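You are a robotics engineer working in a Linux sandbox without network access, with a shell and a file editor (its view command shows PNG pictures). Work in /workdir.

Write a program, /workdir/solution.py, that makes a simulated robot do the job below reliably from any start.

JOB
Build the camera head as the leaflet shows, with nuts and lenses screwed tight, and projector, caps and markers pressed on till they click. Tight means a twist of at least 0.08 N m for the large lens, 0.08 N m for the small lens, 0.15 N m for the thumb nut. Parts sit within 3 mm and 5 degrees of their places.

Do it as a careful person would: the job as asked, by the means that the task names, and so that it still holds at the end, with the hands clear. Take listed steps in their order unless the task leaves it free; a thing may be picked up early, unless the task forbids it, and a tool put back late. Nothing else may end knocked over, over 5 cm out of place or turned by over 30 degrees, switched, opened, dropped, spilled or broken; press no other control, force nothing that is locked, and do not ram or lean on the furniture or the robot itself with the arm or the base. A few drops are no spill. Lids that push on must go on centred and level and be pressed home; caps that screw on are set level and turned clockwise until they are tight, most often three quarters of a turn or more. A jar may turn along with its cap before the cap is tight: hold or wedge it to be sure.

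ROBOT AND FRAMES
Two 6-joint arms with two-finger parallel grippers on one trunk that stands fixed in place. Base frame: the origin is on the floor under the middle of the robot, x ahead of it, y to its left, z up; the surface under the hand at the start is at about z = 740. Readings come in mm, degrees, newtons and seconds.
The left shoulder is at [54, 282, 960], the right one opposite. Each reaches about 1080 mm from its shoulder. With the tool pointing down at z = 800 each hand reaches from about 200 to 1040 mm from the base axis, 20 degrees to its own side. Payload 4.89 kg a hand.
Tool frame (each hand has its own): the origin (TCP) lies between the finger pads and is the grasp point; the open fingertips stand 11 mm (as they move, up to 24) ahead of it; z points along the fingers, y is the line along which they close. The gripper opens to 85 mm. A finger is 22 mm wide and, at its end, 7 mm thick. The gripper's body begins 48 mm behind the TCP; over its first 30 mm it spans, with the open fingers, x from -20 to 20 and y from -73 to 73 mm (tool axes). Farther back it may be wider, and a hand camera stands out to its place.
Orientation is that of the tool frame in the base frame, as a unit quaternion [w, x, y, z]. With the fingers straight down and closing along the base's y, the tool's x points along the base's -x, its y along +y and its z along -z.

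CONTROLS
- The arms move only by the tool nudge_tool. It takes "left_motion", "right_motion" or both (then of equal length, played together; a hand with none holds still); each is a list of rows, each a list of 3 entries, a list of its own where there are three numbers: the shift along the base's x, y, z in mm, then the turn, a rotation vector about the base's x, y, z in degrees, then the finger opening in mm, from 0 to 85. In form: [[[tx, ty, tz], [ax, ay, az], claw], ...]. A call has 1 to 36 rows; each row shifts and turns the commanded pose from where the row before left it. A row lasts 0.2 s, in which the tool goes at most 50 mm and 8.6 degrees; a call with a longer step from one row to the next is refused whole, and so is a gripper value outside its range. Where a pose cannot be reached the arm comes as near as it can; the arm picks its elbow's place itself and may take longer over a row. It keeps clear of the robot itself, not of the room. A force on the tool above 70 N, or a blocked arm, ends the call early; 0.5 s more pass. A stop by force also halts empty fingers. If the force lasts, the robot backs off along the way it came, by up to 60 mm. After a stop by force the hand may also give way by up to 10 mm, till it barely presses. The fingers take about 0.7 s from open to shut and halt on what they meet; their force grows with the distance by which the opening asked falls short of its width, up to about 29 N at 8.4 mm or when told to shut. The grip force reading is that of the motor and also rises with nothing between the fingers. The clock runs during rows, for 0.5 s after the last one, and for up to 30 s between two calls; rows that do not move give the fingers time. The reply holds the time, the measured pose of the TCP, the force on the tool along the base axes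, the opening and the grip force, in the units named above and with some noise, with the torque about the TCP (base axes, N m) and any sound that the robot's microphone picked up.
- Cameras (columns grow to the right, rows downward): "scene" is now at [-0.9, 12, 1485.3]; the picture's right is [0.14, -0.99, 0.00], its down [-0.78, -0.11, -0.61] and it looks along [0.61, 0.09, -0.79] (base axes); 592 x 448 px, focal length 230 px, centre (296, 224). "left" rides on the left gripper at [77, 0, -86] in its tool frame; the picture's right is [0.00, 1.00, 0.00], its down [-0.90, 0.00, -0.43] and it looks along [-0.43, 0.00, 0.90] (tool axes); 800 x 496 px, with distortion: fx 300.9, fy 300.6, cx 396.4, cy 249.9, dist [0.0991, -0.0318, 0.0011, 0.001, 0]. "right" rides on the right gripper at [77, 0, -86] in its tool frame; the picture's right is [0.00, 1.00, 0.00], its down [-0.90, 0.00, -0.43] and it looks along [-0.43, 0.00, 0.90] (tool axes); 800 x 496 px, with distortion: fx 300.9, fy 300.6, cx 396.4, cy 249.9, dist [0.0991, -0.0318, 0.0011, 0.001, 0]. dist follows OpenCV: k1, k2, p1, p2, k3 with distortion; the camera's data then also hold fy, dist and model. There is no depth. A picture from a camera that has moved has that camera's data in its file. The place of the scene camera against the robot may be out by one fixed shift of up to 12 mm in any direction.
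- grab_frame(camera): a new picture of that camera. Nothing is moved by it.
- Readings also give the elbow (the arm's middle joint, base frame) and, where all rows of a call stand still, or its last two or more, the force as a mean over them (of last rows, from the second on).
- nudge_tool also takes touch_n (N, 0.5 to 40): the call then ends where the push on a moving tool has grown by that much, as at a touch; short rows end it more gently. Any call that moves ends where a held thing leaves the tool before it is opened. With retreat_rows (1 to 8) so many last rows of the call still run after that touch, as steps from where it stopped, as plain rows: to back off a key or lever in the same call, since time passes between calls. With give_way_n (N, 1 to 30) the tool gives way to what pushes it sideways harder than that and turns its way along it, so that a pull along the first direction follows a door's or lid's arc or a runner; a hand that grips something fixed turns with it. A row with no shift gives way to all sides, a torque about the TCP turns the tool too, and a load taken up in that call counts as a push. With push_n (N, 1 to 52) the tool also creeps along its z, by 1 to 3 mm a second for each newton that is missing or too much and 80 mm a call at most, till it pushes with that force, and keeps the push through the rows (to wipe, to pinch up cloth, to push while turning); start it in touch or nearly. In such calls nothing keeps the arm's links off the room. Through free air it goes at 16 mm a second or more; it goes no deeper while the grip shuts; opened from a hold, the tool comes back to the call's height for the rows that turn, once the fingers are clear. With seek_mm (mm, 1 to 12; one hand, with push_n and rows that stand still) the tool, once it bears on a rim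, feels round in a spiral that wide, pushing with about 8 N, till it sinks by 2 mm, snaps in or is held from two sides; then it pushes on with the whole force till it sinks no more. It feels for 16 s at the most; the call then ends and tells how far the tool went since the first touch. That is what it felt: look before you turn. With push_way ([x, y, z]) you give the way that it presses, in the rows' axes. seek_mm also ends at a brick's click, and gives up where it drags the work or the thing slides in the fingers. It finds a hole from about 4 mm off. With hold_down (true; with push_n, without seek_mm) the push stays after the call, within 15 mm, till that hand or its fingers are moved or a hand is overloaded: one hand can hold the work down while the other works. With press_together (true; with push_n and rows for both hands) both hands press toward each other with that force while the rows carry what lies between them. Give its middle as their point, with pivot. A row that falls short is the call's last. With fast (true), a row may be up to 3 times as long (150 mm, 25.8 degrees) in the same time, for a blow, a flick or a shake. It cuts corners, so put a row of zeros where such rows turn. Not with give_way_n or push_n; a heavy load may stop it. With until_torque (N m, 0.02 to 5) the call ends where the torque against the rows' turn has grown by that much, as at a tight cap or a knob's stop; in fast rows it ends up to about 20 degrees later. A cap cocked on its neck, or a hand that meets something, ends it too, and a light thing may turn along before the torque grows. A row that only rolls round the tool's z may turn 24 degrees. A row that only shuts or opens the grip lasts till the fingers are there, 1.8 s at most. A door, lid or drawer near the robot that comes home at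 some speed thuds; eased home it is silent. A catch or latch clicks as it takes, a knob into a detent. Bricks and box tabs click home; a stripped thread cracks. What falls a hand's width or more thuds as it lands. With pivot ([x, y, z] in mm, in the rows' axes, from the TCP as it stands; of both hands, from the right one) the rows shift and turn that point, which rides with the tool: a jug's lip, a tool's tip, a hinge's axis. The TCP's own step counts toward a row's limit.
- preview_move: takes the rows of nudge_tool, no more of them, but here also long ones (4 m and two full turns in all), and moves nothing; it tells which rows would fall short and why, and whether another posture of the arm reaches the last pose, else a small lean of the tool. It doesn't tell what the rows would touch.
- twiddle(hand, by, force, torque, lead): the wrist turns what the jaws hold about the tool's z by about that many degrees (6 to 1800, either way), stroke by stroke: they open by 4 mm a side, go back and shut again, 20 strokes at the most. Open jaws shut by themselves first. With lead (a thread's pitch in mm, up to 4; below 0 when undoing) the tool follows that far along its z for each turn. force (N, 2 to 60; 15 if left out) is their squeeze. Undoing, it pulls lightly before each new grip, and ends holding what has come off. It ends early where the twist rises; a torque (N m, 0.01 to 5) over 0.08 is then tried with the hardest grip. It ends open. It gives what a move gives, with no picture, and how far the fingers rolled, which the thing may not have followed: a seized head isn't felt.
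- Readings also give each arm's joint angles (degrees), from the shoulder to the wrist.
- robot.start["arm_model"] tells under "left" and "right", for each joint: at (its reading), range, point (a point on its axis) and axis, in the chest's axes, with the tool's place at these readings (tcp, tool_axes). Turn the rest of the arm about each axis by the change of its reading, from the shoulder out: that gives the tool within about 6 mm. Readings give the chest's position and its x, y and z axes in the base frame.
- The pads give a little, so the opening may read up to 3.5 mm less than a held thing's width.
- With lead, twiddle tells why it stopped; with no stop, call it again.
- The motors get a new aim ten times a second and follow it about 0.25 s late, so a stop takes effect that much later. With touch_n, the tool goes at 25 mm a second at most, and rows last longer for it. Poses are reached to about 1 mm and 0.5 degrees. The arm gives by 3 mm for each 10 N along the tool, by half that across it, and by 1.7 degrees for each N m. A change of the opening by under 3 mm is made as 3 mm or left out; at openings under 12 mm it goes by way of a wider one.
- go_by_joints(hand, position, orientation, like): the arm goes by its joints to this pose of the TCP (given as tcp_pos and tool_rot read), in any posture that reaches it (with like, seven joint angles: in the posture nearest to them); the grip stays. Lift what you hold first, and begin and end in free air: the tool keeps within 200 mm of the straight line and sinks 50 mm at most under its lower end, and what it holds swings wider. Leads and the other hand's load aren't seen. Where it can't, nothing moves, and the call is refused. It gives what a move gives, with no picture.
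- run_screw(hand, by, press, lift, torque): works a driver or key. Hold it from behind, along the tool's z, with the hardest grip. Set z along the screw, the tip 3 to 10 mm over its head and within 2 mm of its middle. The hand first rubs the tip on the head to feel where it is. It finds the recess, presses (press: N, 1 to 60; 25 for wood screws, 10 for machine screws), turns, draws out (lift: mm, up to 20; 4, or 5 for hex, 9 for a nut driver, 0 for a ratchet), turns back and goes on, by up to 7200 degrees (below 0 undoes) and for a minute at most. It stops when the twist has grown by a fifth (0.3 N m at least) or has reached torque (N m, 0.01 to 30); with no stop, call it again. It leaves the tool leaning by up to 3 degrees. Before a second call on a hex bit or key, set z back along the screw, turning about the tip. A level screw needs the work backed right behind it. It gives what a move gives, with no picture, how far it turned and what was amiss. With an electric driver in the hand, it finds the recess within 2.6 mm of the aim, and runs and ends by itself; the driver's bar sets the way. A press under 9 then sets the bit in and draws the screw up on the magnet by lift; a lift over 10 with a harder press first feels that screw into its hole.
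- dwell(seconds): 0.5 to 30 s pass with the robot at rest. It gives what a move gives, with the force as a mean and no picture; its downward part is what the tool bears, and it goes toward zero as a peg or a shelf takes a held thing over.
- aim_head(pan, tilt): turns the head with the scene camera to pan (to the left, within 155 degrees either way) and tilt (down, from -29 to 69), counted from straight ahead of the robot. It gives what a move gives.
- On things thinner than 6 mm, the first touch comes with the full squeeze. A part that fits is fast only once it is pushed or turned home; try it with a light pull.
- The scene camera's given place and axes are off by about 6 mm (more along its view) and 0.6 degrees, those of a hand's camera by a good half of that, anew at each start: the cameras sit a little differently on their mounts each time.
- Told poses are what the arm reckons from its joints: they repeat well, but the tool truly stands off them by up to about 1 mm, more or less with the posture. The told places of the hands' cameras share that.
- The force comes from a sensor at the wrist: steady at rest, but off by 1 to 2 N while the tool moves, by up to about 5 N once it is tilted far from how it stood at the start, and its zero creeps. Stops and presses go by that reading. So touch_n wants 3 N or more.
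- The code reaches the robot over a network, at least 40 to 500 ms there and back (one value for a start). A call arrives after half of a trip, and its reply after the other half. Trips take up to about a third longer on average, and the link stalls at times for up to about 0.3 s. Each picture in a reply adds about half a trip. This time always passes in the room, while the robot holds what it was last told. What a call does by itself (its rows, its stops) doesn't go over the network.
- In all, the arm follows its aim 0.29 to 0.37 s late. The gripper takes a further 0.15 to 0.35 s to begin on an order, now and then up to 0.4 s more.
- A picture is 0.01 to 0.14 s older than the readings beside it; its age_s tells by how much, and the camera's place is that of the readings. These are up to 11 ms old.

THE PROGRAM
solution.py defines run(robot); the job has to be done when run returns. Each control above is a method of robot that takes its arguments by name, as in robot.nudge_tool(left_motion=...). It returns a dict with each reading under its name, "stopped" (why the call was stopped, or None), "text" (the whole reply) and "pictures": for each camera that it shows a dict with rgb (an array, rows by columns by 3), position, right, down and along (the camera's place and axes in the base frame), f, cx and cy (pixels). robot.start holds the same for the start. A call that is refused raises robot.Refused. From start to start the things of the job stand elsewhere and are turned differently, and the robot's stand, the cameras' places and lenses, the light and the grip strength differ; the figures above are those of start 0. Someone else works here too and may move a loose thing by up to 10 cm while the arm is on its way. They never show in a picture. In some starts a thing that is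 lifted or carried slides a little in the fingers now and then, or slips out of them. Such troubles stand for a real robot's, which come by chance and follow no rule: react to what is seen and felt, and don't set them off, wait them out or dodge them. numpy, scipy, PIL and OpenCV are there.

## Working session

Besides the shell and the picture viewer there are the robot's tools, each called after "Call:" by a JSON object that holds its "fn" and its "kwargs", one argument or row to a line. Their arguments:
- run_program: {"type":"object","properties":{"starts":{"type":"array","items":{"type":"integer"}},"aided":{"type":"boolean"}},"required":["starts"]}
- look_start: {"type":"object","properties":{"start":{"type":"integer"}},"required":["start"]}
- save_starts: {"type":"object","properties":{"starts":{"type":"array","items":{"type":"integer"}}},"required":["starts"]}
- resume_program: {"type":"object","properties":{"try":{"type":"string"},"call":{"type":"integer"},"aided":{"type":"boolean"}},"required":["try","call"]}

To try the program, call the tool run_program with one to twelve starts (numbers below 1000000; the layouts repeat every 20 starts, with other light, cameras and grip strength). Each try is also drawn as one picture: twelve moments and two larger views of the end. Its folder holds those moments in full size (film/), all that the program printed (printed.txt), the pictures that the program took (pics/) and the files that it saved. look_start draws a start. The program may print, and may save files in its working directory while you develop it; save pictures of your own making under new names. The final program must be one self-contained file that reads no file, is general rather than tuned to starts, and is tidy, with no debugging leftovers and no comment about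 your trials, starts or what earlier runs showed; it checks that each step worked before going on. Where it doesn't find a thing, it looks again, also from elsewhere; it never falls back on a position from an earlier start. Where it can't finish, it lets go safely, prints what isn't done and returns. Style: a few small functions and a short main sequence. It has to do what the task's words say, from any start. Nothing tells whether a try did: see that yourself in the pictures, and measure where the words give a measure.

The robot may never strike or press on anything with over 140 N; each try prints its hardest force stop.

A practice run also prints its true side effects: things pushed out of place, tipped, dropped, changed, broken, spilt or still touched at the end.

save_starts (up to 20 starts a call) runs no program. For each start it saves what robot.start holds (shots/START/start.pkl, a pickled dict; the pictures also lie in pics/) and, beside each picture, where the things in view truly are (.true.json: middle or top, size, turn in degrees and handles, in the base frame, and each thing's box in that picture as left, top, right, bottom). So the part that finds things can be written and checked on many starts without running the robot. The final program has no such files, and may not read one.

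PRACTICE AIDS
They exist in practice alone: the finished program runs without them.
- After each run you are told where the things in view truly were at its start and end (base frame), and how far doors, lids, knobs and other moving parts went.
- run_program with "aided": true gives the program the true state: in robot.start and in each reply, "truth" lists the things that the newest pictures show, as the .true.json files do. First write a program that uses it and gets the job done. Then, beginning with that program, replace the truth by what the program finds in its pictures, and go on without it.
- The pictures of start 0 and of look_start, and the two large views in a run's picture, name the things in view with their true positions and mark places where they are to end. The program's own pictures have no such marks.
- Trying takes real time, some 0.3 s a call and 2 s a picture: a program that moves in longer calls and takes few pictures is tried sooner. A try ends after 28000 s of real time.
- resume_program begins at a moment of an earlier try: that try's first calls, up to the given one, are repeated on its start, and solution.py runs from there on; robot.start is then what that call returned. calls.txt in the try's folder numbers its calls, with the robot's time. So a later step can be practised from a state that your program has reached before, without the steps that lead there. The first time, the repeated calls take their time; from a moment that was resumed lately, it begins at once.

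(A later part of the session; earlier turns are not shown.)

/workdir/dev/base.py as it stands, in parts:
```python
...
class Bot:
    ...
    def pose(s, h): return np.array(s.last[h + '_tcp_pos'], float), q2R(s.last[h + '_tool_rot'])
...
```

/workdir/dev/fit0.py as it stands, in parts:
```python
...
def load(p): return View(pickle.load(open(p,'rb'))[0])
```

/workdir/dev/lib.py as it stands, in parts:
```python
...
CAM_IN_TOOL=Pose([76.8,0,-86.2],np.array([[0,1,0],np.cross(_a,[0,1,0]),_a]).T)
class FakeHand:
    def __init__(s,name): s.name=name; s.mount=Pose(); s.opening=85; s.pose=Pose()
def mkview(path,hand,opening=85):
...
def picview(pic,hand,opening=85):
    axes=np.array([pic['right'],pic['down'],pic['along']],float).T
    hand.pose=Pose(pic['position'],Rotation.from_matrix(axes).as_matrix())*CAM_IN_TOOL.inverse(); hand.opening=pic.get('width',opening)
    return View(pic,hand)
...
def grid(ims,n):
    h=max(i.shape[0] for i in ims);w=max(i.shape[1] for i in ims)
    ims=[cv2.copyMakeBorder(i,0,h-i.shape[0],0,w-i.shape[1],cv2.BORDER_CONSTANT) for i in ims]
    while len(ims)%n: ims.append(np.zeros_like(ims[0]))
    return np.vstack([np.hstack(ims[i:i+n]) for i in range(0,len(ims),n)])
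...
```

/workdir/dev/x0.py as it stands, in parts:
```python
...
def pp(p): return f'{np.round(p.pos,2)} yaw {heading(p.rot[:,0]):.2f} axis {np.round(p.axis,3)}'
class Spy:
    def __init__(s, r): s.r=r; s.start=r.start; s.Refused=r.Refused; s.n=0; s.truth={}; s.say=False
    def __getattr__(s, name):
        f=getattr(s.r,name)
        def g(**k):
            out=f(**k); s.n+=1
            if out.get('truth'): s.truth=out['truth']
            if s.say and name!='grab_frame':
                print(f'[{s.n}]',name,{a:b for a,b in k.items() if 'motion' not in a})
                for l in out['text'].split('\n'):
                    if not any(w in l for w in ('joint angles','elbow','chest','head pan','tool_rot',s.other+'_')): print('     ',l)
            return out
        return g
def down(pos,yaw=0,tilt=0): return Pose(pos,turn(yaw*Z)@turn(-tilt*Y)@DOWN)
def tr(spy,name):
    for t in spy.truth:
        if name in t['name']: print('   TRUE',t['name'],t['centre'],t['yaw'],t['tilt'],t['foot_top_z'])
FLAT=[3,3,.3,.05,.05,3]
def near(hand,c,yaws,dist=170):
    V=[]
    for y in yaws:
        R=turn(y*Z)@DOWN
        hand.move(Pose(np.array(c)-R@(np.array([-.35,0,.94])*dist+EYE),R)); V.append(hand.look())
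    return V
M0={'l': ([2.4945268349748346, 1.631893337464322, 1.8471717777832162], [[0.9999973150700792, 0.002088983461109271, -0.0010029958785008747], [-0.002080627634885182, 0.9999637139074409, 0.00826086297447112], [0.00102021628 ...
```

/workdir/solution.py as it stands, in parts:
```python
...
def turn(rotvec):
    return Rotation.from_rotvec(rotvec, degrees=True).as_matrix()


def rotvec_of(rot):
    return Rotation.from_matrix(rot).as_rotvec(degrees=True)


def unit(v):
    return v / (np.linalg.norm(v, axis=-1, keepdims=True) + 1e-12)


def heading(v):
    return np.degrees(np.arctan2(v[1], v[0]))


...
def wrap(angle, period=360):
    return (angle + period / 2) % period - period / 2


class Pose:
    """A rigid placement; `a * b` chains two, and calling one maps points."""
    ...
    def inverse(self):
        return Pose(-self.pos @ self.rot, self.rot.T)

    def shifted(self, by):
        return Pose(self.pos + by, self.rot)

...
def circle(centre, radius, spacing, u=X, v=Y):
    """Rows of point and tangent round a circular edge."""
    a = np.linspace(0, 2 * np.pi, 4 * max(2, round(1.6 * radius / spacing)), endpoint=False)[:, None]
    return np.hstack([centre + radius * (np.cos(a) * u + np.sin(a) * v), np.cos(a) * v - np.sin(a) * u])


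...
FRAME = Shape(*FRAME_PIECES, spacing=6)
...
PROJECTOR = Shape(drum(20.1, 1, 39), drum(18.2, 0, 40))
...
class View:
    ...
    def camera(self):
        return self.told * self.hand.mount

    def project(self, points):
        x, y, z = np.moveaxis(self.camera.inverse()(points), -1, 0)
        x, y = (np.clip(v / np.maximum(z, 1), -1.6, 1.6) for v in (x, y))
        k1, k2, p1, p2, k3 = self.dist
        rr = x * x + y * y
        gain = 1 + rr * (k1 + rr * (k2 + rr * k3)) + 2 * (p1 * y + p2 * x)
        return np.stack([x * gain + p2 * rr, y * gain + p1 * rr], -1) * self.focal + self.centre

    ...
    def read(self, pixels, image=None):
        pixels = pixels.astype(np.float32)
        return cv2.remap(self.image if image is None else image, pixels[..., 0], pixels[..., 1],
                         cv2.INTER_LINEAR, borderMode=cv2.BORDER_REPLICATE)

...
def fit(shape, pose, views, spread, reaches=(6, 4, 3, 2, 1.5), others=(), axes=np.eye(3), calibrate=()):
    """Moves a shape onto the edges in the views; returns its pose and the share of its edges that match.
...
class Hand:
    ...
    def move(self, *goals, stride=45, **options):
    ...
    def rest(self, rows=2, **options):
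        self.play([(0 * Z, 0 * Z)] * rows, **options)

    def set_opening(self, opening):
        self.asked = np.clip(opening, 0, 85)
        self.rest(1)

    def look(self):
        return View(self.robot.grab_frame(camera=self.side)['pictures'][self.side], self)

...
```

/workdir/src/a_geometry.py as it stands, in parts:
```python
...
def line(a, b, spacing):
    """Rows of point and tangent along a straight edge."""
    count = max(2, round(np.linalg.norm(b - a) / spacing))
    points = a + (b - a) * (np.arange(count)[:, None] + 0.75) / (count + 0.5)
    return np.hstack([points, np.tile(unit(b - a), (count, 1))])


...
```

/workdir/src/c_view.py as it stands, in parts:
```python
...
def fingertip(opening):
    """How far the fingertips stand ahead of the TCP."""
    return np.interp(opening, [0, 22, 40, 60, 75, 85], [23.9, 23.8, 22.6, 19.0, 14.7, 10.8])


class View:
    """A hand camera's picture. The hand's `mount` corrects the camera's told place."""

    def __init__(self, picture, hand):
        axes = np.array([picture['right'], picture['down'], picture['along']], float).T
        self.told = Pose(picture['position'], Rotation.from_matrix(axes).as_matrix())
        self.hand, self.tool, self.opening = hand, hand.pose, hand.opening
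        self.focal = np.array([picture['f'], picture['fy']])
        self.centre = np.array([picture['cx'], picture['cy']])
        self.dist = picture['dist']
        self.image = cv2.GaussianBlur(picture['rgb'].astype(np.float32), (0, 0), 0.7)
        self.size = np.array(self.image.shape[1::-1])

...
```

Call:
{"fn": "run_program", "kwargs": {
  "starts": [0],
  "aided": true
}}

```text
start 0: the program ran to its end; ended at 62 s after 36 calls; force stops 0; side effects: none; picture: runs/010_start0/film.png
truly, at the start (base frame, mm): camera head frame middle [624.0, 75.0, 767.0], turned -89.0 degrees; blue camera middle [534.0, 290.0, 768.0], turned 25.0 degrees; red camera middle [725.0, 39.0, 760.0], turned 8.0 degrees; clamp plate middle [658.0, -230.0, 761.0], turned -90.0 degrees; large lens middle [782.0, 378.0, 760.0], turned 97.0 degrees; large lens cap middle [643.0, 489.0, 745.0], turned 121.0 degrees; small lens middle [459.0, 108.0, 756.0], turned 133.0 degrees; small lens cap middle [761.0, 181.0, 745.0], turned -139.0 degrees; dot projector middle [708.0, 357.0, 758.0], turned -170.0 degrees; thumb nut middle [801.0, -114.0, 747.0], turned 70.0 degrees; thumb nut middle [362.0, 52.0, 747.0], turned -23.0 degrees; tracking marker middle [523.0, 59.0, 748.0], turned 53.0 degrees; tracking marker middle [740.0, -17.0, 748.0], turned 120.0 degrees; tracking marker middle [524.0, 6.0, 748.0], turned 47.0 degrees; parts board middle [630.0, 335.0, 746.0], turned -90.0 degrees; parts board middle [596.0, -231.0, 748.0], turned -90.0 degrees
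truly, at the end (base frame, mm): camera head frame middle [622.0, 74.0, 767.0], turned -89.0 degrees; blue camera middle [620.0, 128.0, 770.0], turned 1.0 degrees; red camera middle [623.0, 20.0, 770.0], turned 1.0 degrees; clamp plate middle [658.0, -230.0, 761.0], turned -90.0 degrees; large lens middle [782.0, 378.0, 760.0], turned 97.0 degrees; small lens middle [459.0, 108.0, 756.0], turned 133.0 degrees; small lens cap middle [761.0, 181.0, 745.0], turned -139.0 degrees; dot projector middle [706.0, 357.0, 758.0], turned 173.0 degrees; thumb nut middle [801.0, -114.0, 747.0], turned 70.0 degrees; thumb nut middle [362.0, 52.0, 747.0], turned -23.0 degrees; tracking marker middle [523.0, 59.0, 748.0], turned 53.0 degrees; tracking marker middle [740.0, -17.0, 748.0], turned 120.0 degrees; tracking marker middle [524.0, 6.0, 748.0], turned 47.0 degrees; parts board middle [596.0, -231.0, 748.0], turned -90.0 degrees; leaflet middle [932.0, 60.0, 873.0], turned -90.0 degrees; parts board middle [630.0, 335.0, 746.0], turned -90.0 degrees
8.9, 780.5]
      left_ft_force: [0.3, -0.5, 0.6]
      left_ft_torque: [0.09, 0.03, -0.01]
      left_width: 44.9
      left_grip_force: 0.2
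      left joints allow a turn about the tool's z of: [200.0, -140.0]
[27] nudge_tool {}
      time_s: 49.1
      left_tcp_pos: [725.3, 39.0, 780.7]
      left_ft_force: [0.5, -0.5, 0.9]
      left_mean force: [0.59, -0.61, 0.6]
      left_ft_torque: [0.08, 0.08, -0.01]
      left_width: 28.9
      left_grip_force: 28.4
      left joints allow a turn about the tool's z of: [200.0, -140.0]
[28] nudge_tool {}
      time_s: 50.2
      left_tcp_pos: [724.7, 38.1, 860.0]
      left_ft_force: [0.4, -0.4, -0.8]
      left_ft_torque: [0.11, 0.05, -0.01]
      left_width: 28.9
      left_grip_force: 28.6
      left joints allow a turn about the tool's z of: [200.0, -140.0]
held [-0.38 -0.25 40.78] yaw -179.92 axis [ 0.   -0.01 -1.  ] seen [-1.44  0.34 41.43] yaw -179.94 axis [ 0.01 -0.01 -1.  ] 0.7299906492079952
   TRUE red camera [626.0, 23.0, 791.0] 1.0 0 [770.0, 812.0]
   TRUE camera head frame [622.0, 74.0, 767.0] -89.0 0 [740.0, 795.0]
[32] nudge_tool {}
      time_s: 53.1
      left_tcp_pos: [626.3, 22.4, 804.7]
      left_ft_force: [1.0, -0.1, 0.4]
      left_ft_torque: [0.03, 0.16, 0.01]
      left_width: 28.9
      left_grip_force: 29.0
      left joints allow a turn about the tool's z of: [200.0, -150.0]
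[33] nudge_tool {'push_n': 10, 'seek_mm': 4}
      time_s: 59.7
      left_tcp_pos: [623.0, 19.6, 791.0]
      left_ft_force: [0.2, 0.0, 0.0]
      left_mean force: [0.99, -0.14, 7.04]
      left_ft_torque: [0.05, 0.08, 0.0]
      left_width: 28.9
      left_grip_force: 29.1
      left joints allow a turn about the tool's z of: [200.0, -150.0]
      the left tool went since the first touch: [-3.4, -2.8, -12.0]
      stopped in row 2 (left hand): it sank and bears again, or is held from two sides; the commanded pose is now the measured one
goal [625.67  22.24 790.87] yaw -179.37 axis [-0.01 -0.01 -1.  ] at [623.   19.6 791. ] yaw -178.85 axis [-0.   -0.01 -1.  ]
[34] nudge_tool {}
      time_s: 61.2
      left_tcp_pos: [623.0, 19.6, 791.0]
      left_ft_force: [0.2, -0.1, -0.1]
      left_mean force: [0.38, -0.04, -0.09]
      left_ft_torque: [0.03, 0.02, 0.0]
      left_width: 42.1
      left_grip_force: 0.0
      left joints allow a turn about the tool's z of: [200.0, -150.0]
   TRUE red camera [623.0, 20.0, 770.0] 1.0 0 [750.0, 791.0]
   TRUE camera head frame [622.0, 74.0, 767.0] -89.0 0 [740.0, 795.0]
calls 36
```

```bash
cd /workdir && head -90 runs/010_start0/printed.txt; cat runs/010_start0/calls.txt | cut -c1-150 | head -50
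```

```text
/workdir/runs/010_start0 True
frame [623.86  74.76 762.09] yaw -89.46 axis [0. 0. 1.] 0.7421351893467191
blue [534.84 289.76 747.97] yaw 24.96 axis [0. 0. 1.] 0.5861561900828941
[10] nudge_tool {}
      time_s: 13.2
      left_tcp_pos: [534.6, 289.7, 789.0]
      left_ft_force: [0.6, 0.1, 1.1]
      left_ft_torque: [0.01, 0.07, 0.0]
      left_width: 45.2
      left_grip_force: 0.0
      left joints allow a turn about the tool's z of: [200.0, -150.0]
[11] nudge_tool {}
      time_s: 14.5
      left_tcp_pos: [534.5, 289.7, 788.8]
      left_ft_force: [0.5, -0.3, 0.7]
      left_mean force: [0.26, -0.29, 1.0]
      left_ft_torque: [0.06, 0.05, 0.0]
      left_width: 28.9
      left_grip_force: 29.1
      left joints allow a turn about the tool's z of: [200.0, -150.0]
[12] nudge_tool {}
      time_s: 15.6
      left_tcp_pos: [535.3, 289.6, 868.2]
      left_ft_force: [0.0, -1.2, -1.1]
      left_ft_torque: [0.19, 0.01, -0.02]
      left_width: 28.9
      left_grip_force: 28.4
      left joints allow a turn about the tool's z of: [200.0, -150.0]
held [-0.33 -0.09 40.83] yaw 179.86 axis [-0. -0. -1.] seen [-0.63 -0.37 41.55] yaw 179.88 axis [ 0.01 -0.   -1.  ] 0.5476230027238024
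   TRUE blue camera [622.0, 129.0, 790.0] 1.0 0 [770.0, 811.0]
   TRUE camera head frame [624.0, 75.0, 767.0] -89.0 0 [740.0, 795.0]
[16] nudge_tool {}
      time_s: 18.9
      left_tcp_pos: [622.8, 129.2, 805.2]
      left_ft_force: [0.8, -0.1, 0.9]
      left_ft_torque: [0.03, 0.12, 0.01]
      left_width: 28.9
      left_grip_force: 28.9
      left joints allow a turn about the tool's z of: [190.0, -160.0]
[17] nudge_tool {'push_n': 10, 'seek_mm': 4}
      time_s: 37.0
      left_tcp_pos: [621.1, 127.0, 790.5]
      left_ft_force: [-1.3, -1.2, 9.1]
      left_mean force: [0.29, 0.41, 7.33]
      left_ft_torque: [-0.01, 0.05, -0.01]
      left_width: 28.9
      left_grip_force: 28.6
      left joints allow a turn about the tool's z of: [190.0, -150.0]
      the left tool went since the first touch: [-2.1, -1.7, -0.2]
goal [623.02 128.85 790.92] yaw -179.60 axis [-0. -0. -1.] at [621.1 127.  790.5] yaw -179.08 axis [-0.01 -0.   -1.  ]
[18] nudge_tool {}
      time_s: 38.7
      left_tcp_pos: [621.1, 127.1, 790.6]
      left_ft_force: [0.5, 0.2, 0.6]
      left_mean force: [0.6, 0.09, 0.73]
      left_ft_torque: [-0.04, 0.06, 0.0]
      left_width: 42.1
      left_grip_force: 0.0
      left joints allow a turn about the tool's z of: [190.0, -150.0]
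   TRUE blue camera [620.0, 128.0, 770.0] 1.0 0 [750.0, 791.0]
   TRUE camera head frame [622.0, 74.0, 767.0] -89.0 0 [740.0, 795.0]
red [725.57  38.55 739.93] yaw 7.94 axis [-0.  0.  1.] 0.6312240622252976
[26] nudge_tool {}
      time_s: 47.8
      left_tcp_pos: [725.3, 38.9, 780.5]
      left_ft_force: [0.3, -0.5, 0.6]
      left_ft_torque: [0.09, 0.03, -0.01]
      left_width: 44.9
      left_grip_force: 0.2
      left joints allow a turn about the tool's z of: [200.0, -140.0]
[27] nudge_tool {}
      time_s: 49.1
      left_tcp_pos: [725.3, 39.0, 780.7]
      left_ft_force: [0.5, -0.5, 0.9]
      left_mean force: [0.59, -0.61, 0.6]
      left_ft_torque: [0.08, 0.08, -0.01]
      left_width: 28.9
      left_grip_force: 28.4
      left joints allow a turn about the tool's z of: [200.0, -140.0]
[28] nudge_tool {}
      time_s: 50.2
      left_tcp_pos: [724.7, 38.1, 860.0]
      left_ft_force: [0.4, -0.4, -0.8]
      left_ft_torque: [0.11, 0.05, -0.01]
      left_width: 28.9
      left_grip_force: 28.6
      left joints allow a turn about the tool's z of: [200.0, -140.0]
held [-0.38 -0.25 40.78] yaw -179.92 axis [ 0.   -0.01 -1.  ] seen [-1.44  0.34 41.43] yaw -179.94 axis [ 0.01 -0.01 -1.  ] 0.7299906492079952
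   TRUE red camera [626.0, 23.0, 791.0] 1.0 0 [770.0, 812.0]
   TRUE camera head frame [622.0, 74.0, 767.0] -89.0 0 [740.0, 795.0]
1 1.9 s nudge_tool
2 2.0 s grab_frame
3 5.2 s nudge_tool
4 5.3 s grab_frame
5 7.6 s nudge_tool
6 7.7 s grab_frame
7 10.1 s nudge_tool
8 10.2 s grab_frame
9 11.7 s nudge_tool
10 13.2 s nudge_tool
11 14.5 s nudge_tool
12 15.6 s nudge_tool
13 15.7 s grab_frame
14 17.9 s nudge_tool
15 17.9 s grab_frame
16 18.9 s nudge_tool
17 37.0 s nudge_tool
18 38.7 s nudge_tool
19 39.8 s nudge_tool
20 39.9 s grab_frame
21 42.0 s nudge_tool
22 42.1 s grab_frame
23 44.5 s nudge_tool
24 44.6 s grab_frame
25 46.3 s nudge_tool
26 47.8 s nudge_tool
27 49.1 s nudge_tool
28 50.2 s nudge_tool
29 50.3 s grab_frame
30 52.0 s nudge_tool
31 52.1 s grab_frame
32 53.1 s nudge_tool
33 59.7 s nudge_tool
34 61.2 s nudge_tool
35 62.3 s nudge_tool
36 62.4 s grab_frame
```

```bash
cd /workdir
cat > dev/x2.py <<'EOF'
def lying(c,hd,h,t=90): R=turn(hd*Z)@turn(t*Y); return Pose(np.array(c)-R[:,2]*h/2,R)
def run(robot):
    spy=Spy(robot); spy.other='right'
    L=Hand(spy,'left'); L.mount=Pose(*M0['l'])
    L.asked=85
    cmd=L.pose.pos.copy(); g=down([700,340,930],0); L.move(g); print('err',L.pose.pos-g.pos)
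    for k in range(3): L.rest(1); print('err',L.pose.pos-g.pos,rotvec_of(L.pose.rot@g.rot.T))
    g=down([700,300,930],0); L.move(g); print('err',L.pose.pos-g.pos)
    for k in range(2): L.rest(1); print('err',L.pose.pos-g.pos,rotvec_of(L.pose.rot@g.rot.T))
    V=near(L,[707,357,758],(0,-84,84))
    P,q=max((fit(PROJECTOR,lying([707,357,758],h,40),V,[3,3,1,3,3,10],(10,8,6,4,3,2)) for h in (-96,-110,-80,-125)),key=lambda r:r[1]); print('proj',pp(P),q)
    dark=[]
    for end,n in ((0,-1),(40,1)):
        c=P([0,0,end]); v=max(V,key=lambda v:unit(v.camera.pos-c)@P.axis*n)
        dark.append(v.read(v.project(P(circle(end*Z,2,1)[:,:3]))[None]).mean()); print(end,unit(v.camera.pos-c)@P.axis*n,dark[-1],v.read(v.project(P(circle(end*Z,7.5,1)[:,:3]))[None]).mean())
    if dark[0]<dark[1]: P=P*Pose(40*Z,turn(180*X))
    a=P.axis; print('axis',a)
    z=unit(-a-Z); x=unit(-a+Z); R=np.array([x,np.cross(z,x),z]).T
    if abs(wrap(heading(-x)))>130: print('yaw',heading(-x))
    c=P([0,0,28]); g=Pose(c-z*(23.5-6)+2*Z,R)
    L.asked=36; L.move(down(g.pos+100*Z,heading(-x)),g.shifted(-z*50)); L.look(); spy.say=True
    L.move(g,stride=10,touch_n=6); L.set_opening(0); held=L.pose.inverse()*P; L.move(g.shifted(70*Z)); spy.say=False
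    v=L.look(); P2,q=fit(PROJECTOR,L.pose*held,[v],[1,1,1,5,5,5]); print('held',pp(held),'seen',pp(L.pose.inverse()*P2),q)
    # stand at a spot, tool leaning forward
    S=Pose([560,200,740]); R=down([0,0,0],0,45).rot; S.rot=R@held.rot; print('stand',pp(S))
    fix=turn(np.degrees(np.cross(S.axis,Z))); S.rot=fix@S.rot
    g=S*held.inverse(); L.move(down(L.pose.pos+40*Z,heading(-x)/2),g.shifted(90*Z),g.shifted(8*Z)); L.look(); spy.say=True
    L.move(g.shifted(-3*Z),stride=1,touch_n=3); print('at',L.pose.pos-g.pos); L.set_opening(36); spy.say=False
    L.move(L.pose.shifted(-40*L.pose.axis+10*Z)); L.look(); tr(spy,'proj'); L.asked=85
    L.move(L.pose.shifted(60*Z))
    V=near(L,S.pos+20*Z,(0,-70)); P,q=fit(PROJECTOR,Pose(S.pos),V,FLAT); print('proj',pp(P),q)
    V=near(L,[622,74,762],(-70,0),190)
    F,q=fit(FRAME,Pose([622,74,762],turn(-89*Z)),V,FLAT); print('frame',pp(F),q)
    g=down(P([0,0,22+23.5]),0); L.asked=36; L.move(g.shifted(70*Z)); L.move(g,stride=15); L.set_opening(0); held=L.pose.inverse()*P
    g=Pose(F([0,0,-12]))*held.inverse()
    L.move(L.pose.shifted(80*Z),g.shifted(70*Z),g.shifted(20*Z)); L.rest(1); print('err',L.pose.pos-g.pos); L.move(g.shifted(15*Z)); v=L.look()
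    P2,q=fit(PROJECTOR,L.pose*held,[v],[1,1,.3,2,2,2]); print('held',pp(held),'seen',pp(L.pose.inverse()*P2),q); tr(spy,'proj')
    print('calls',spy.n)
    spy.say=True
    L.move(g.shifted(-3*Z),stride=1,touch_n=4); print('at',L.pose.pos-g.pos)
    for f in (8,14,20,28):
        L.rest(4,push_n=f); print('at',L.pose.pos-g.pos)
    L.set_opening(36); spy.say=False; L.move(g.shifted(70*Z)); L.look(); tr(spy,'proj'); tr(spy,'frame')
    print('calls',spy.n)
EOF
sed -i "s/('joint angles','elbow',/('joint angles','joints allow','time_s','grip_force','ft_torque','elbow',/" dev/x0.py
cat src/*.py dev/x0.py dev/x2.py > solution.py
```

```text
(no output)
```

Call:
{"fn": "resume_program", "kwargs": {
  "try": "010_start0",
  "call": 35,
  "aided": true
}}

```text
start 0: the program ran to its end; ended at 153 s after 61 calls; force stops 0; side effects: none; picture: runs/011_start0/film.png
truly, at the start (base frame, mm): camera head frame middle [624.0, 75.0, 767.0], turned -89.0 degrees; blue camera middle [534.0, 290.0, 768.0], turned 25.0 degrees; red camera middle [725.0, 39.0, 760.0], turned 8.0 degrees; clamp plate middle [658.0, -230.0, 761.0], turned -90.0 degrees; large lens middle [782.0, 378.0, 760.0], turned 97.0 degrees; large lens cap middle [643.0, 489.0, 745.0], turned 121.0 degrees; small lens middle [459.0, 108.0, 756.0], turned 133.0 degrees; small lens cap middle [761.0, 181.0, 745.0], turned -139.0 degrees; dot projector middle [708.0, 357.0, 758.0], turned -170.0 degrees; thumb nut middle [801.0, -114.0, 747.0], turned 70.0 degrees; thumb nut middle [362.0, 52.0, 747.0], turned -23.0 degrees; tracking marker middle [523.0, 59.0, 748.0], turned 53.0 degrees; tracking marker middle [740.0, -17.0, 748.0], turned 120.0 degrees; tracking marker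 middle [524.0, 6.0, 748.0], turned 47.0 degrees; parts board middle [630.0, 335.0, 746.0], turned -90.0 degrees; parts board middle [596.0, -231.0, 748.0], turned -90.0 degrees
truly, at the end (base frame, mm): camera head frame middle [622.0, 74.0, 767.0], turned -89.0 degrees; blue camera middle [620.0, 128.0, 770.0], turned 1.0 degrees; red camera middle [623.0, 20.0, 770.0], turned 1.0 degrees; clamp plate middle [658.0, -230.0, 761.0], turned -90.0 degrees; large lens middle [782.0, 378.0, 760.0], turned 97.0 degrees; large lens cap middle [643.0, 489.0, 745.0], turned 121.0 degrees; small lens middle [459.0, 108.0, 756.0], turned 133.0 degrees; small lens cap middle [761.0, 181.0, 745.0], turned -139.0 degrees; dot projector middle [706.0, 357.0, 758.0], turned 173.0 degrees; thumb nut middle [801.0, -114.0, 747.0], turned 70.0 degrees; thumb nut middle [362.0, 52.0, 747.0], turned -23.0 degrees; tracking marker middle [523.0, 59.0, 748.0], turned 53.0 degrees; tracking marker middle [740.0, -17.0, 748.0], turned 120.0 degrees; tracking marker middle [524.0, 6.0, 748.0], turned 47.0 degrees; parts board middle [630.0, 335.0, 746.0], turned -90.0 degrees; parts board middle [596.0, -231.0, 748.0], turned -90.0 degrees
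mm and 1.0 degrees)
[51] nudge_tool {'touch_n': 4}
      left_tcp_pos: [631.7, 359.8, 1006.6]
      left_ft_force: [0.6, 0.2, 0.5]
      left_width: 0.0
      left hand out of reach, approached as far as the arm can: row 11 (row 11: joint 6 at its end (1 is at the shoulder); short by 3.0 mm and 1.0 degrees)
[52] nudge_tool {'touch_n': 4}
      left_tcp_pos: [634.9, 353.6, 1001.7]
      left_ft_force: [0.8, -1.4, 0.3]
      left_width: 0.0
      left hand out of reach, approached as far as the arm can: row 11 (row 11: joint 6 at its end (1 is at the shoulder); short by 3.0 mm and 1.0 degrees)
[53] nudge_tool {'touch_n': 4}
      left_tcp_pos: [637.4, 347.8, 997.0]
      left_ft_force: [-0.1, -1.0, 0.0]
      left_width: 0.0
      left hand out of reach, approached as far as the arm can: row 11 (row 11: joint 6 at its end (1 is at the shoulder); short by 3.0 mm and 1.0 degrees)
[54] nudge_tool {'touch_n': 4}
      left_tcp_pos: [638.9, 346.9, 996.0]
      left_ft_force: [0.7, -0.7, 0.0]
      left_width: 0.0
at [-38.11  90.34  46.58]
[55] nudge_tool {'push_n': 8}
      left_tcp_pos: [641.7, 344.3, 986.5]
      left_ft_force: [1.4, -0.1, 0.1]
      left_mean force: [1.15, -0.37, 0.28]
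      left_width: 0.0
at [-35.31  87.74  37.08]
[56] nudge_tool {'push_n': 14}
      left_tcp_pos: [642.7, 344.5, 982.6]
      left_ft_force: [1.2, -1.1, 0.3]
      left_width: 0.0
      left hand out of reach, approached as far as the arm can: row 1 (row 1: joint 6 at its end (1 is at the shoulder); short by 0.0 mm and 0.0 degrees)
at [-34.31  87.94  33.18]
[57] nudge_tool {'push_n': 20}
      left_tcp_pos: [643.6, 344.9, 979.3]
      left_ft_force: [1.0, -0.5, 0.9]
      left_width: 0.0
      left hand out of reach, approached as far as the arm can: row 1 (row 1: joint 6 at its end (1 is at the shoulder); short by 0.0 mm and 0.0 degrees)
at [-33.41  88.34  29.88]
[58] nudge_tool {'push_n': 28}
      left_tcp_pos: [643.8, 344.5, 977.5]
      left_ft_force: [0.8, -0.8, 0.6]
      left_width: 0.0
      left hand out of reach, approached as far as the arm can: row 1 (row 1: joint 6 at its end (1 is at the shoulder); short by 0.0 mm and 0.0 degrees)
at [-33.21  87.94  28.08]
[59] nudge_tool {}
      left_tcp_pos: [643.8, 344.5, 977.5]
      left_ft_force: [1.2, -0.8, 0.9]
      left_mean force: [0.94, -0.88, 1.04]
      left_width: 35.9
   TRUE dot projector [706.0, 357.0, 758.0] 173.0 90 [746.0, 770.0]
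   TRUE camera head frame [622.0, 74.0, 767.0] -89.0 0 [740.0, 795.0]
calls 61
```

```bash
cd /workdir && head -48 runs/011_start0/printed.txt | cut -c1-220; cat runs/011_start0/calls.txt | sed -n 33,45p
```

```text
err [0.2 0.1 0.4]
err [0.3 0.2 0. ] [-0.11  0.11  0.23]
err [0.3 0.2 0. ] [-0.11  0.11  0.23]
err [0.3 0.2 0. ] [-0.11  0.11  0.23]
err [ 0.   0.2 -0.2]
err [ 0.   0.3 -0.2] [ 0.   -0.46 -0.34]
err [ 0.   0.3 -0.2] [ 0.   -0.46 -0.34]
proj [709.07 377.06 757.63] yaw 83.06 axis [-0.12 -0.99 -0.01] 0.5234323663891493
0 0.23134227218542505 84.760475 76.40876
40 0.21978746334985722 83.77578 110.65257
axis [-0.12 -0.99 -0.01]
[16] nudge_tool {'touch_n': 6}
      left_tcp_pos: [706.8, 355.5, 852.7]
      left_ft_force: [0.3, 0.1, -0.1]
      left_width: 35.9
      left hand out of reach, approached as far as the arm can: row 1 (row 1: joint 6 at its end (1 is at the shoulder); short by 7.0 mm and 7.0 degrees)
[17] nudge_tool {}
      left_tcp_pos: [706.7, 356.3, 852.5]
      left_ft_force: [0.2, -0.1, 0.2]
      left_mean force: [0.2, -0.19, -0.07]
      left_width: 0.0
[18] nudge_tool {}
      left_tcp_pos: [706.7, 356.3, 852.5]
      left_ft_force: [0.3, -0.3, -0.1]
      left_width: 0.0
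      left hand out of reach, approached as far as the arm can: row 1 (row 1: joint 6 at its end (1 is at the shoulder); short by 2.0 mm and 7.0 degrees)
held [  2.   -20.7   94.89] yaw -139.78 axis [-0.15  0.99  0.01] seen [  2.19 -20.84  95.29] yaw 173.14 axis [-0.15  0.99 -0.  ] 0.5574482243320178
stand [560. 200. 740.] yaw -0.60 axis [0.11 0.99 0.1 ]
[22] nudge_tool {'touch_n': 3}
      left_tcp_pos: [687.4, 358.4, 847.8]
      left_ft_force: [0.7, -0.4, 0.3]
      left_width: 0.0
      left hand out of reach, approached as far as the arm can: row 32 (row 32: joint 6 at its end (1 is at the shoulder); short by 3.0 mm and 1.0 degrees)
[23] nudge_tool {'touch_n': 3}
      left_tcp_pos: [684.5, 358.6, 846.8]
      left_ft_force: [0.8, -0.6, 0.2]
      left_width: 0.0
      left hand out of reach, approached as far as the arm can: row 4 (row 4: joint 6 at its end (1 is at the shoulder); short by 3.0 mm and 1.0 degrees)
[24] nudge_tool {'touch_n': 3}
      left_tcp_pos: [682.2, 358.9, 846.9]
      left_ft_force: [1.2, 0.3, 0.1]
      left_width: 0.0
      left hand out of reach, approached as far as the arm can: row 4 (row 4: joint 6 at its end (1 is at the shoulder); short by 3.0 mm and 1.0 degrees)
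[25] nudge_tool {'touch_n': 3}
      left_tcp_pos: [679.7, 359.4, 845.8]
      left_ft_force: [0.8, -0.7, 0.1]
      left_width: 0.0
      left hand out of reach, approached as far as the arm can: row 4 (row 4: joint 6 at its end (1 is at the shoulder); short by 3.0 mm and 1.0 degrees)
33 59.7 s nudge_tool
34 61.2 s nudge_tool
35 62.3 s nudge_tool
36 64.5 s nudge_tool
37 65.4 s nudge_tool
38 66.3 s nudge_tool
39 67.2 s nudge_tool
40 68.1 s nudge_tool
41 69.0 s nudge_tool
42 69.9 s nudge_tool
43 71.2 s nudge_tool
44 71.3 s grab_frame
45 74.2 s nudge_tool
```

```bash
cd /workdir && python3 -c "
import pickle
s=pickle.load(open('shots/0/start.pkl','rb'))
for k,v in s['arm_model']['left'].items(): 
    if isinstance(v,list) and isinstance(v[0],dict):
        for j in v: print(j)
    else: print(k,v)
print([k for k in s])
"; cat dev/e4.py | head -40; ls runs/007_start0 runs/005_start0 runs/003_start0
```

```text
at [2.68, 11.07, 0.0, 92.48, 103.5, 89.94, 2.67]
range [[-170.0, 170.0], [-95.0, 112.0], [0.0, 0.0], [2.0, 164.0], [-66.0, 273.0], [-170.0, 170.0], [-175.0, 175.0]]
point [[60.0, 420.0, 0.0], [53.6, 282.1, 0.0], [53.6, 282.1, 0.0], [141.2, 409.2, 417.1], [521.9, 391.4, 325.3], [515.9, 264.5, 325.3], [615.8, 259.8, 225.2]]
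axis [[0.0, 0.0, -1.0], [0.0467, 0.9989, 0.0], [0.0, 0.0, 0.0], [0.0467, 0.9989, 0.0], [-0.0467, -0.9989, 0.0], [0.9989, -0.0467, -0.0007], [0.0007, 0.0009, 1.0]]
slides [False, False, False, False, False, False, False]
tcp [615.6, 259.6, 83.2]
tool_axes [[-1.0, 0.0002, 0.0007], [0.0002, 1.0, -0.0009], [-0.0007, -0.0009, -1.0]]
['stopped', 'text', 'time_s', 'left_tcp_pos', 'left_tool_rot', 'left_ft_force', 'left_ft_torque', 'left_width', 'left_grip_force', 'left_joint angles', 'left_elbow', 'right_tcp_pos', 'right_tool_rot', 'right_ft_force', 'right_ft_torque', 'right_width', 'right_grip_force', 'right_joint angles', 'right_elbow', 'chest position', 'chest axes', 'head pan, tilt', 'pictures', 'arm_model']
def run(robot):
    b = Bot(robot)
    def shot(h, n):
        r = robot.grab_frame(camera=h)
        pic = dict(r['pictures'][h]); pic['all'] = {k: v for k, v in b.last.items() if k not in ('pictures', 'truth')}
        pickle.dump((pic, None), open(n + '.pkl', 'wb'))
    def brief(r, h='left'): return (r['time_s'], r[h + '_tcp_pos'], r[h + '_ft_force'], r[h + '_width'], r['stopped'])
    def touch(name, p, z0, R, w, n=20):
        b.move('left', [p[0], p[1], 850], R, w)
        b.move('left', [p[0], p[1], z0], R, w)
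        r = b.last = robot.nudge_tool(left_motion=[[[0, 0, -0.6], [0, 0, 0], w]] * n, touch_n=3)
        print(name, brief(r))
        r = b.last = robot.nudge_tool(left_motion=[[[0, 0, -0.5], [0, 0, 0], w]] + [[[0, 0, 0], [0, 0, 0], w]] * 3)
        print('    ', brief(r))
        b.move('left', [p[0], p[1], 850], R, w)
    F = lambda x, y: np.array([624, 74.9, 0]) + rz(-89.3) @ [x, y, 0]
    for w in (85, 60, 40, 22, 0):
        touch(f'table w{w}', (450, 200), 740 + 11 + (85 - w) * 0.1 + 11, DOWN, w, 30)
    R = rz(0.7) @ DOWN
    touch('top', F(0, -30), 792, R, 0)
    touch('pocket', F(54, 0), 782, R, 0, 30)
    touch('pin', F(28, 36), 804, R, 0)
    touch('stud', F(105, 0), 825, R, 0)
    touch('standoff', F(94, 0), 810, R, 0)
    b.move('left', [550, 100, 950], DOWN, 85)
    b.move('right', [550, -100, 1050], rx(45) @ rz(-90) @ DOWN)
    for w in (85, 60, 40, 20, 0):
        b.move('left', [550, 100, 950], DOWN, w); b.last = robot.dwell(seconds=1); shot('right', f'side{w}'); shot('left', f'own{w}')
    b.move('left', [550, 100, 950], rz(90) @ DOWN, 85); shot('right', 'front85')
    b.move('left', [550, 100, 950], rz(90) @ DOWN, 20); b.last = robot.dwell(seconds=1); shot('right', 'front20')
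    b.move('left', [550, 100, 950], rz(-90) @ DOWN, 20); shot('right', 'back20')
runs/003_start0:
calls.txt
film
film.png
l0.pkl
l1.pkl
l2.pkl
l3.pkl
l4.pkl
l5.pkl
l6.pkl
l7.pkl
l8.pkl
l9.pkl
pics
printed.txt
solution.py

runs/005_start0:
calls.txt
film
film.png
pics
printed.txt
solution.py

runs/007_start0:
back20.pkl
calls.txt
film
film.png
front20.pkl
front85.pkl
own0.pkl
own20.pkl
own40.pkl
own60.pkl
own85.pkl
pics
printed.txt
side0.pkl
side20.pkl
side40.pkl
side60.pkl
side85.pkl
solution.py
```

```bash
cd /workdir/dev && cat > g7.py <<'EOF'
from lib import *
H=FakeHand('r'); H.mount=Pose(*pickle.load(open('m0.pkl','rb'))['r'])
ims=[]
for n,ax in (('side85',1),('side40',1),('side20',1),('front20',0)):
    pic=pickle.load(open(f'../runs/007_start0/{n}.pkl','rb'))[0]; v=picview(pic,H)
    w,x,y,z=pic['all']['left_tool_rot']; T=Pose(pic['all']['left_tcp_pos'],Rotation.from_quat([x,y,z,w]).as_matrix())
    ax=1 if abs(T.rot[0,1])>.5 else 0
    u,z=np.meshgrid(np.arange(-110,110,.6),np.arange(-200,40,.6)); P=np.zeros(u.shape+(3,)); P[...,ax]=u; P[...,2]=z
    im=v.read(v.project(T(P)))[:,:,::-1]; im=(255*(np.clip(im,0,255)/255)**.55).astype(np.uint8).copy()
    for a in range(-100,101,20): cv2.line(im,(int((a+110)/.6),0),(int((a+110)/.6),400),(0,255,0) if a else (0,0,255),1)
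    for a in range(-180,41,20): cv2.line(im,(0,int((a+200)/.6)),(400,int((a+200)/.6)),(0,255,0) if a else (0,0,255),1)
    ims.append(im); print(n,ax,T.inverse()(v.camera.pos))
cv2.imwrite('../view/a.png',grid(ims,4))
EOF
python3 g7.py
```

```text
side85 0 [  -2.71180673 -208.5132536  -221.69277551]
side40 0 [  -2.61200693 -208.5134538  -221.59257591]
side20 0 [  -4.67913655 -210.48058342 -220.08642735]
front20 1 [ 209.23853995   -2.5097189  -222.077417  ]
```

View /workdir/view/a.png

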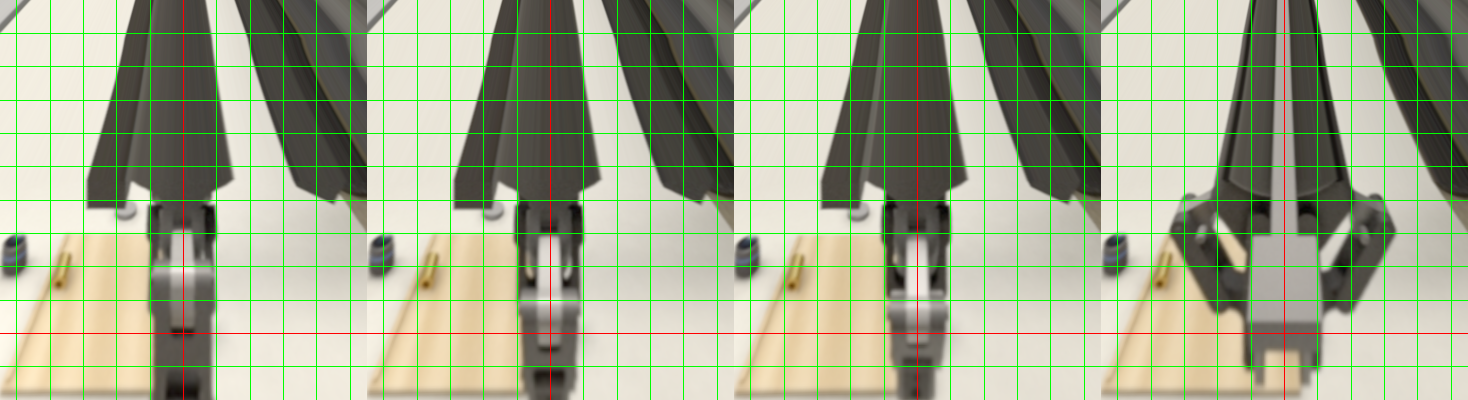

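```bash
cd /workdir && cat > src/d_hand.py <<'EOF'


# ---------------------------------------------------------------- the hands

EYE = np.array([77.0, 0, -86])


def pointing(axis, camera_side):
    """The tool's orientation with its fingers along `axis` and its camera toward `camera_side`."""
    y = unit(np.cross(axis, camera_side))
    return np.array([np.cross(y, unit(axis)), y, unit(axis)]).T


def grid_of(*values):
    return np.stack(np.meshgrid(*values), -1).reshape(-1, len(values))


def gripper_balls(opening):
    """Rows of middle and radius that outline the gripper and its camera, in the tool's frame."""
    tip, face, across = fingertip(opening), opening / 2, np.linspace(-11, 11, 5)
    half = np.vstack([grid_of(across, face + np.array([0, 4, 8]), [tip], [0]),
                      grid_of(across, face + np.array([0, 6.5, 13]), tip - np.array([7, 15, 24]), [0]),
                      grid_of([-8, 8], face + np.array([8, 17, 26]), tip - np.array([41, 54]), [8]),
                      grid_of([0], [10, 32, 54], [-68], [21]), grid_of([0, 45], [0], [-115], [36]),
                      grid_of([72, 90], [8], [-92], [13])])
    return np.vstack([half, half * [1, -1, 1, 1]])


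class Hand:
    def __init__(self, robot, side):
        self.robot, self.side, self.sign = robot, side, 1 if side == 'left' else -1
        self.shoulder = np.array([60, 420 * self.sign, 960])
        self.mount, self.asked = Pose(), 85.0
        self.note(robot.start)
        self.bracket = self.pose.inverse() * told_place(robot.start['pictures'][side])

    def note(self, reply):
        w, x, y, z = reply[self.side + '_tool_rot']
        self.pose = Pose(reply[self.side + '_tcp_pos'], Rotation.from_quat([x, y, z, w]).as_matrix())
        self.opening = reply[self.side + '_width']
        self.force = np.array(reply[self.side + '_ft_force'])
        self.stopped, self.text = reply['stopped'], reply['text']

    def wrist(self, pos, axis):
        """The middles of the three wrist joints, and the tool's orientation at no wrist roll."""
        last = pos - 242 * axis
        out = last - self.shoulder
        swing = np.arctan2(out[1], out[0]) + self.sign * np.arcsin(134 / max(np.hypot(*out[:2]), 135))
        across = np.array([-np.sin(swing), np.cos(swing), 0])
        ahead = unit(np.cross(axis, across))
        return last - [0 * Z, 100 * ahead, 100 * ahead - 127 * self.sign * across], pointing(axis, -ahead)

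    def roll(self, tool):
        return heading(tool.rot[:, 0] @ self.wrist(tool.pos, tool.axis)[1])

    def stretch(self, tool):
        return np.linalg.norm(self.wrist(tool.pos, tool.axis)[0][2] - self.shoulder)

    def reaches(self, tool):
        return 230 < self.stretch(tool) < 808 and abs(self.roll(tool)) < 168

    def way(self, start, goal, stride=45):
        """Poses from start to goal that keep the wrist roll inside its range."""
        rolls = self.roll(start), self.roll(goal)
        count = int(max(np.linalg.norm(goal.pos - start.pos) / stride, abs(rolls[1] - rolls[0]) / 8)) + 1
        while True:
            poses = [start]
            for t in np.arange(1, count + 1) / count:
                pos, axis = (1 - t) * start.pos + t * goal.pos, unit((1 - t) * start.axis + t * goal.axis)
                poses.append(Pose(pos, self.wrist(pos, axis)[1] @ turn(np.interp(t, [0, 1], rolls) * Z)))
            most = max(np.linalg.norm(rotvec_of(b.rot @ a.rot.T)) for a, b in zip(poses, poses[1:]))
            if most < 8.3:
                return poses[1:]
            count = int(count * most / 8) + 1

    def play(self, steps, **options):
        """Runs rows of shift and turn at the opening asked, until they end or are stopped."""
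        rows = [[list(map(float, shift)), list(map(float, spin)), float(self.asked)] for shift, spin in steps]
        for first in range(0, len(rows), 36):
            self.note(self.robot.nudge_tool(**{self.side + '_motion': rows[first:first + 36]}, **options))
            if self.stopped:
                return

    def move(self, *goals, stride=45, **options):
        poses = [self.pose]
        for goal in goals:
            poses += self.way(poses[-1], goal, stride)
        poses.append(poses[-1])
        self.play([(b.pos - a.pos, rotvec_of(b.rot @ a.rot.T)) for a, b in zip(poses, poses[1:])], **options)

    def rest(self, rows=2, **options):
        self.play([(0 * Z, 0 * Z)] * rows, **options)

    def set_opening(self, opening):
        self.asked = np.clip(opening, 0, 85)
        self.rest(1)

    def look(self):
        return View(self.robot.grab_frame(camera=self.side)['pictures'][self.side], self)
EOF
python3 - <<'EOF'
s=open('/workdir/src/c_view.py').read()
old=s[s.index("class View:"):s.index("        self.focal =")]
new='''def told_place(picture):
    axes = np.array([picture['right'], picture['down'], picture['along']], float).T
    return Pose(picture['position'], Rotation.from_matrix(axes).as_matrix())


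class View:
    """A hand camera's picture. The hand's `mount` corrects the camera's told place."""

    def __init__(self, picture, hand):
        self.hand, self.told, self.opening = hand, told_place(picture), hand.opening
        self.tool = self.told * hand.bracket.inverse()
'''
open('/workdir/src/c_view.py','w').write(s.replace(old,new))
s=open('/workdir/dev/lib.py').read()
s=s.replace("s.opening=85; s.pose=Pose()","s.opening=85; s.pose=Pose(); s.bracket=CAM_IN_TOOL")
open('/workdir/dev/lib.py','w').write(s)
s=open('/workdir/dev/x0.py').read()
s=s.replace("class Spy:","DOWN=np.diag([-1.,1,-1])\ndef lying(c,hd,h,t=90): R=turn(hd*Z)@turn(t*Y); return Pose(np.array(c)-R[:,2]*h/2,R)\nclass Spy:")
s=s.replace("s.r=r; s.start=r.start;","s.r=r; s.start=dict(r.start); s.start['pictures']={h:r.grab_frame(camera=h)['pictures'][h] for h in ('left','right')} if 'left' not in (r.start.get('pictures') or {}) or 'right' not in r.start['pictures'] else r.start['pictures'];")
open('/workdir/dev/x0.py','w').write(s)
EOF
cat > dev/x2.py <<'EOF'
def run(robot):
    spy=Spy(robot); spy.other='right'
    L=Hand(spy,'left'); L.mount=Pose(*M0['l']); print('bracket',pp(L.bracket))
    L.asked=85
    for d in ([0,0,0],[0,0,0],[0,0,0],[.5,0,0],[0,0,0],[0,.4,0],[0,0,-15],[0,0,-15]):
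        g=down([700,340,930],0).shifted(d); L.move(g); print('err',L.pose.pos-g.pos,rotvec_of(L.pose.rot@g.rot.T))
    V=near(L,[707,357,758],(0,-84,84))
    P,q=max((fit(PROJECTOR,lying([707,357,758],h,40),V,[3,3,1,3,3,10],(10,8,6,4,3,2)) for h in (-96,-110,-80,-125)),key=lambda r:r[1]); print('proj',pp(P),q)
    V2=[]
    for s in (1,-1):
        a=P.axis*s; R=pointing(-Z,a); L.move(Pose(P([0,0,20])+70*a+60*Z,R)); V2.append(L.look())
    P,q=fit(PROJECTOR,P,V+V2,[3,3,1,3,3,10]); print('proj',pp(P),q)
    dark=[]
    for end,n in ((0,-1),(40,1)):
        c=P([0,0,end]); v=max(V2,key=lambda v:unit(v.camera.pos-c)@P.axis*n)
        dark.append(v.read(v.project(P(circle(end*Z,2,1)[:,:3]))[None]).mean()); print(end,unit(v.camera.pos-c)@P.axis*n,dark[-1],v.read(v.project(P(circle(end*Z,7.5,1)[:,:3]))[None]).mean())
    if dark[0]<dark[1]: P=P*Pose(40*Z,turn(180*X))
    a=P.axis; print('axis',a)
    z=unit(-a-Z); R=pointing(z,Z)
    c=P([0,0,28]); g=Pose(c-z*(23.5-6)+2*Z,R); print('roll',L.roll(g),L.stretch(g))
    L.asked=36; L.move(L.pose.shifted(30*Z),g.shifted(90*Z)); L.look(); spy.say=True
    L.move(g,stride=10,touch_n=6); L.set_opening(0); held=L.pose.inverse()*P; L.move(g.shifted(70*Z)); spy.say=False
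    v=L.look(); P2,q=fit(PROJECTOR,L.pose*held,[v],[1,1,1,5,5,5]); print('held',pp(held),'seen',pp(L.pose.inverse()*P2),q)
    # stand at a spot, tool leaning forward
    S=Pose([560,200,740]); R=down([0,0,0],0,45).rot; S.rot=R@held.rot; print('stand',pp(S))
    fix=turn(np.degrees(np.cross(S.axis,Z))); S.rot=fix@S.rot
    g=S*held.inverse(); L.move(L.pose.shifted(40*Z),g.shifted(90*Z),g.shifted(8*Z)); L.look(); spy.say=True
    L.move(g.shifted(-3*Z),stride=1,touch_n=3); print('at',L.pose.pos-g.pos); L.set_opening(36); spy.say=False
    L.move(L.pose.shifted(80*Z)); L.look(); tr(spy,'proj'); L.asked=85
    V=near(L,S.pos+20*Z,(0,-70)); P,q=fit(PROJECTOR,Pose(S.pos),V,FLAT); print('proj',pp(P),q)
    V=near(L,[622,74,762],(-70,0),190)
    F,q=fit(FRAME,Pose([622,74,762],turn(-89*Z)),V,FLAT); print('frame',pp(F),q)
    g=down(P([0,0,22+23.5]),90); L.asked=36; L.move(g.shifted(70*Z)); L.move(g,stride=15); L.set_opening(0); held=L.pose.inverse()*P
    g=Pose(F([0,0,-12]))*held.inverse()
    L.move(L.pose.shifted(80*Z),g.shifted(70*Z),g.shifted(20*Z)); print('err',L.pose.pos-g.pos); L.move(g.shifted(15*Z)); v=L.look()
    P2,q=fit(PROJECTOR,L.pose*held,[v],[1,1,.3,2,2,2]); print('held',pp(held),'seen',pp(L.pose.inverse()*P2),q); tr(spy,'proj')
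    print('calls',spy.n)
    spy.say=True
    L.move(g.shifted(-3*Z),stride=1,touch_n=4); print('at',L.pose.pos-g.pos)
    for f in (8,14,20,28):
        L.rest(4,push_n=f); print('at',L.pose.pos-g.pos)
    L.set_opening(36); spy.say=False; L.move(g.shifted(70*Z)); L.look(); tr(spy,'proj'); tr(spy,'frame')
    print('calls',spy.n)
EOF
cat src/*.py dev/x0.py dev/x2.py > solution.py
```

```text
(no output)
```

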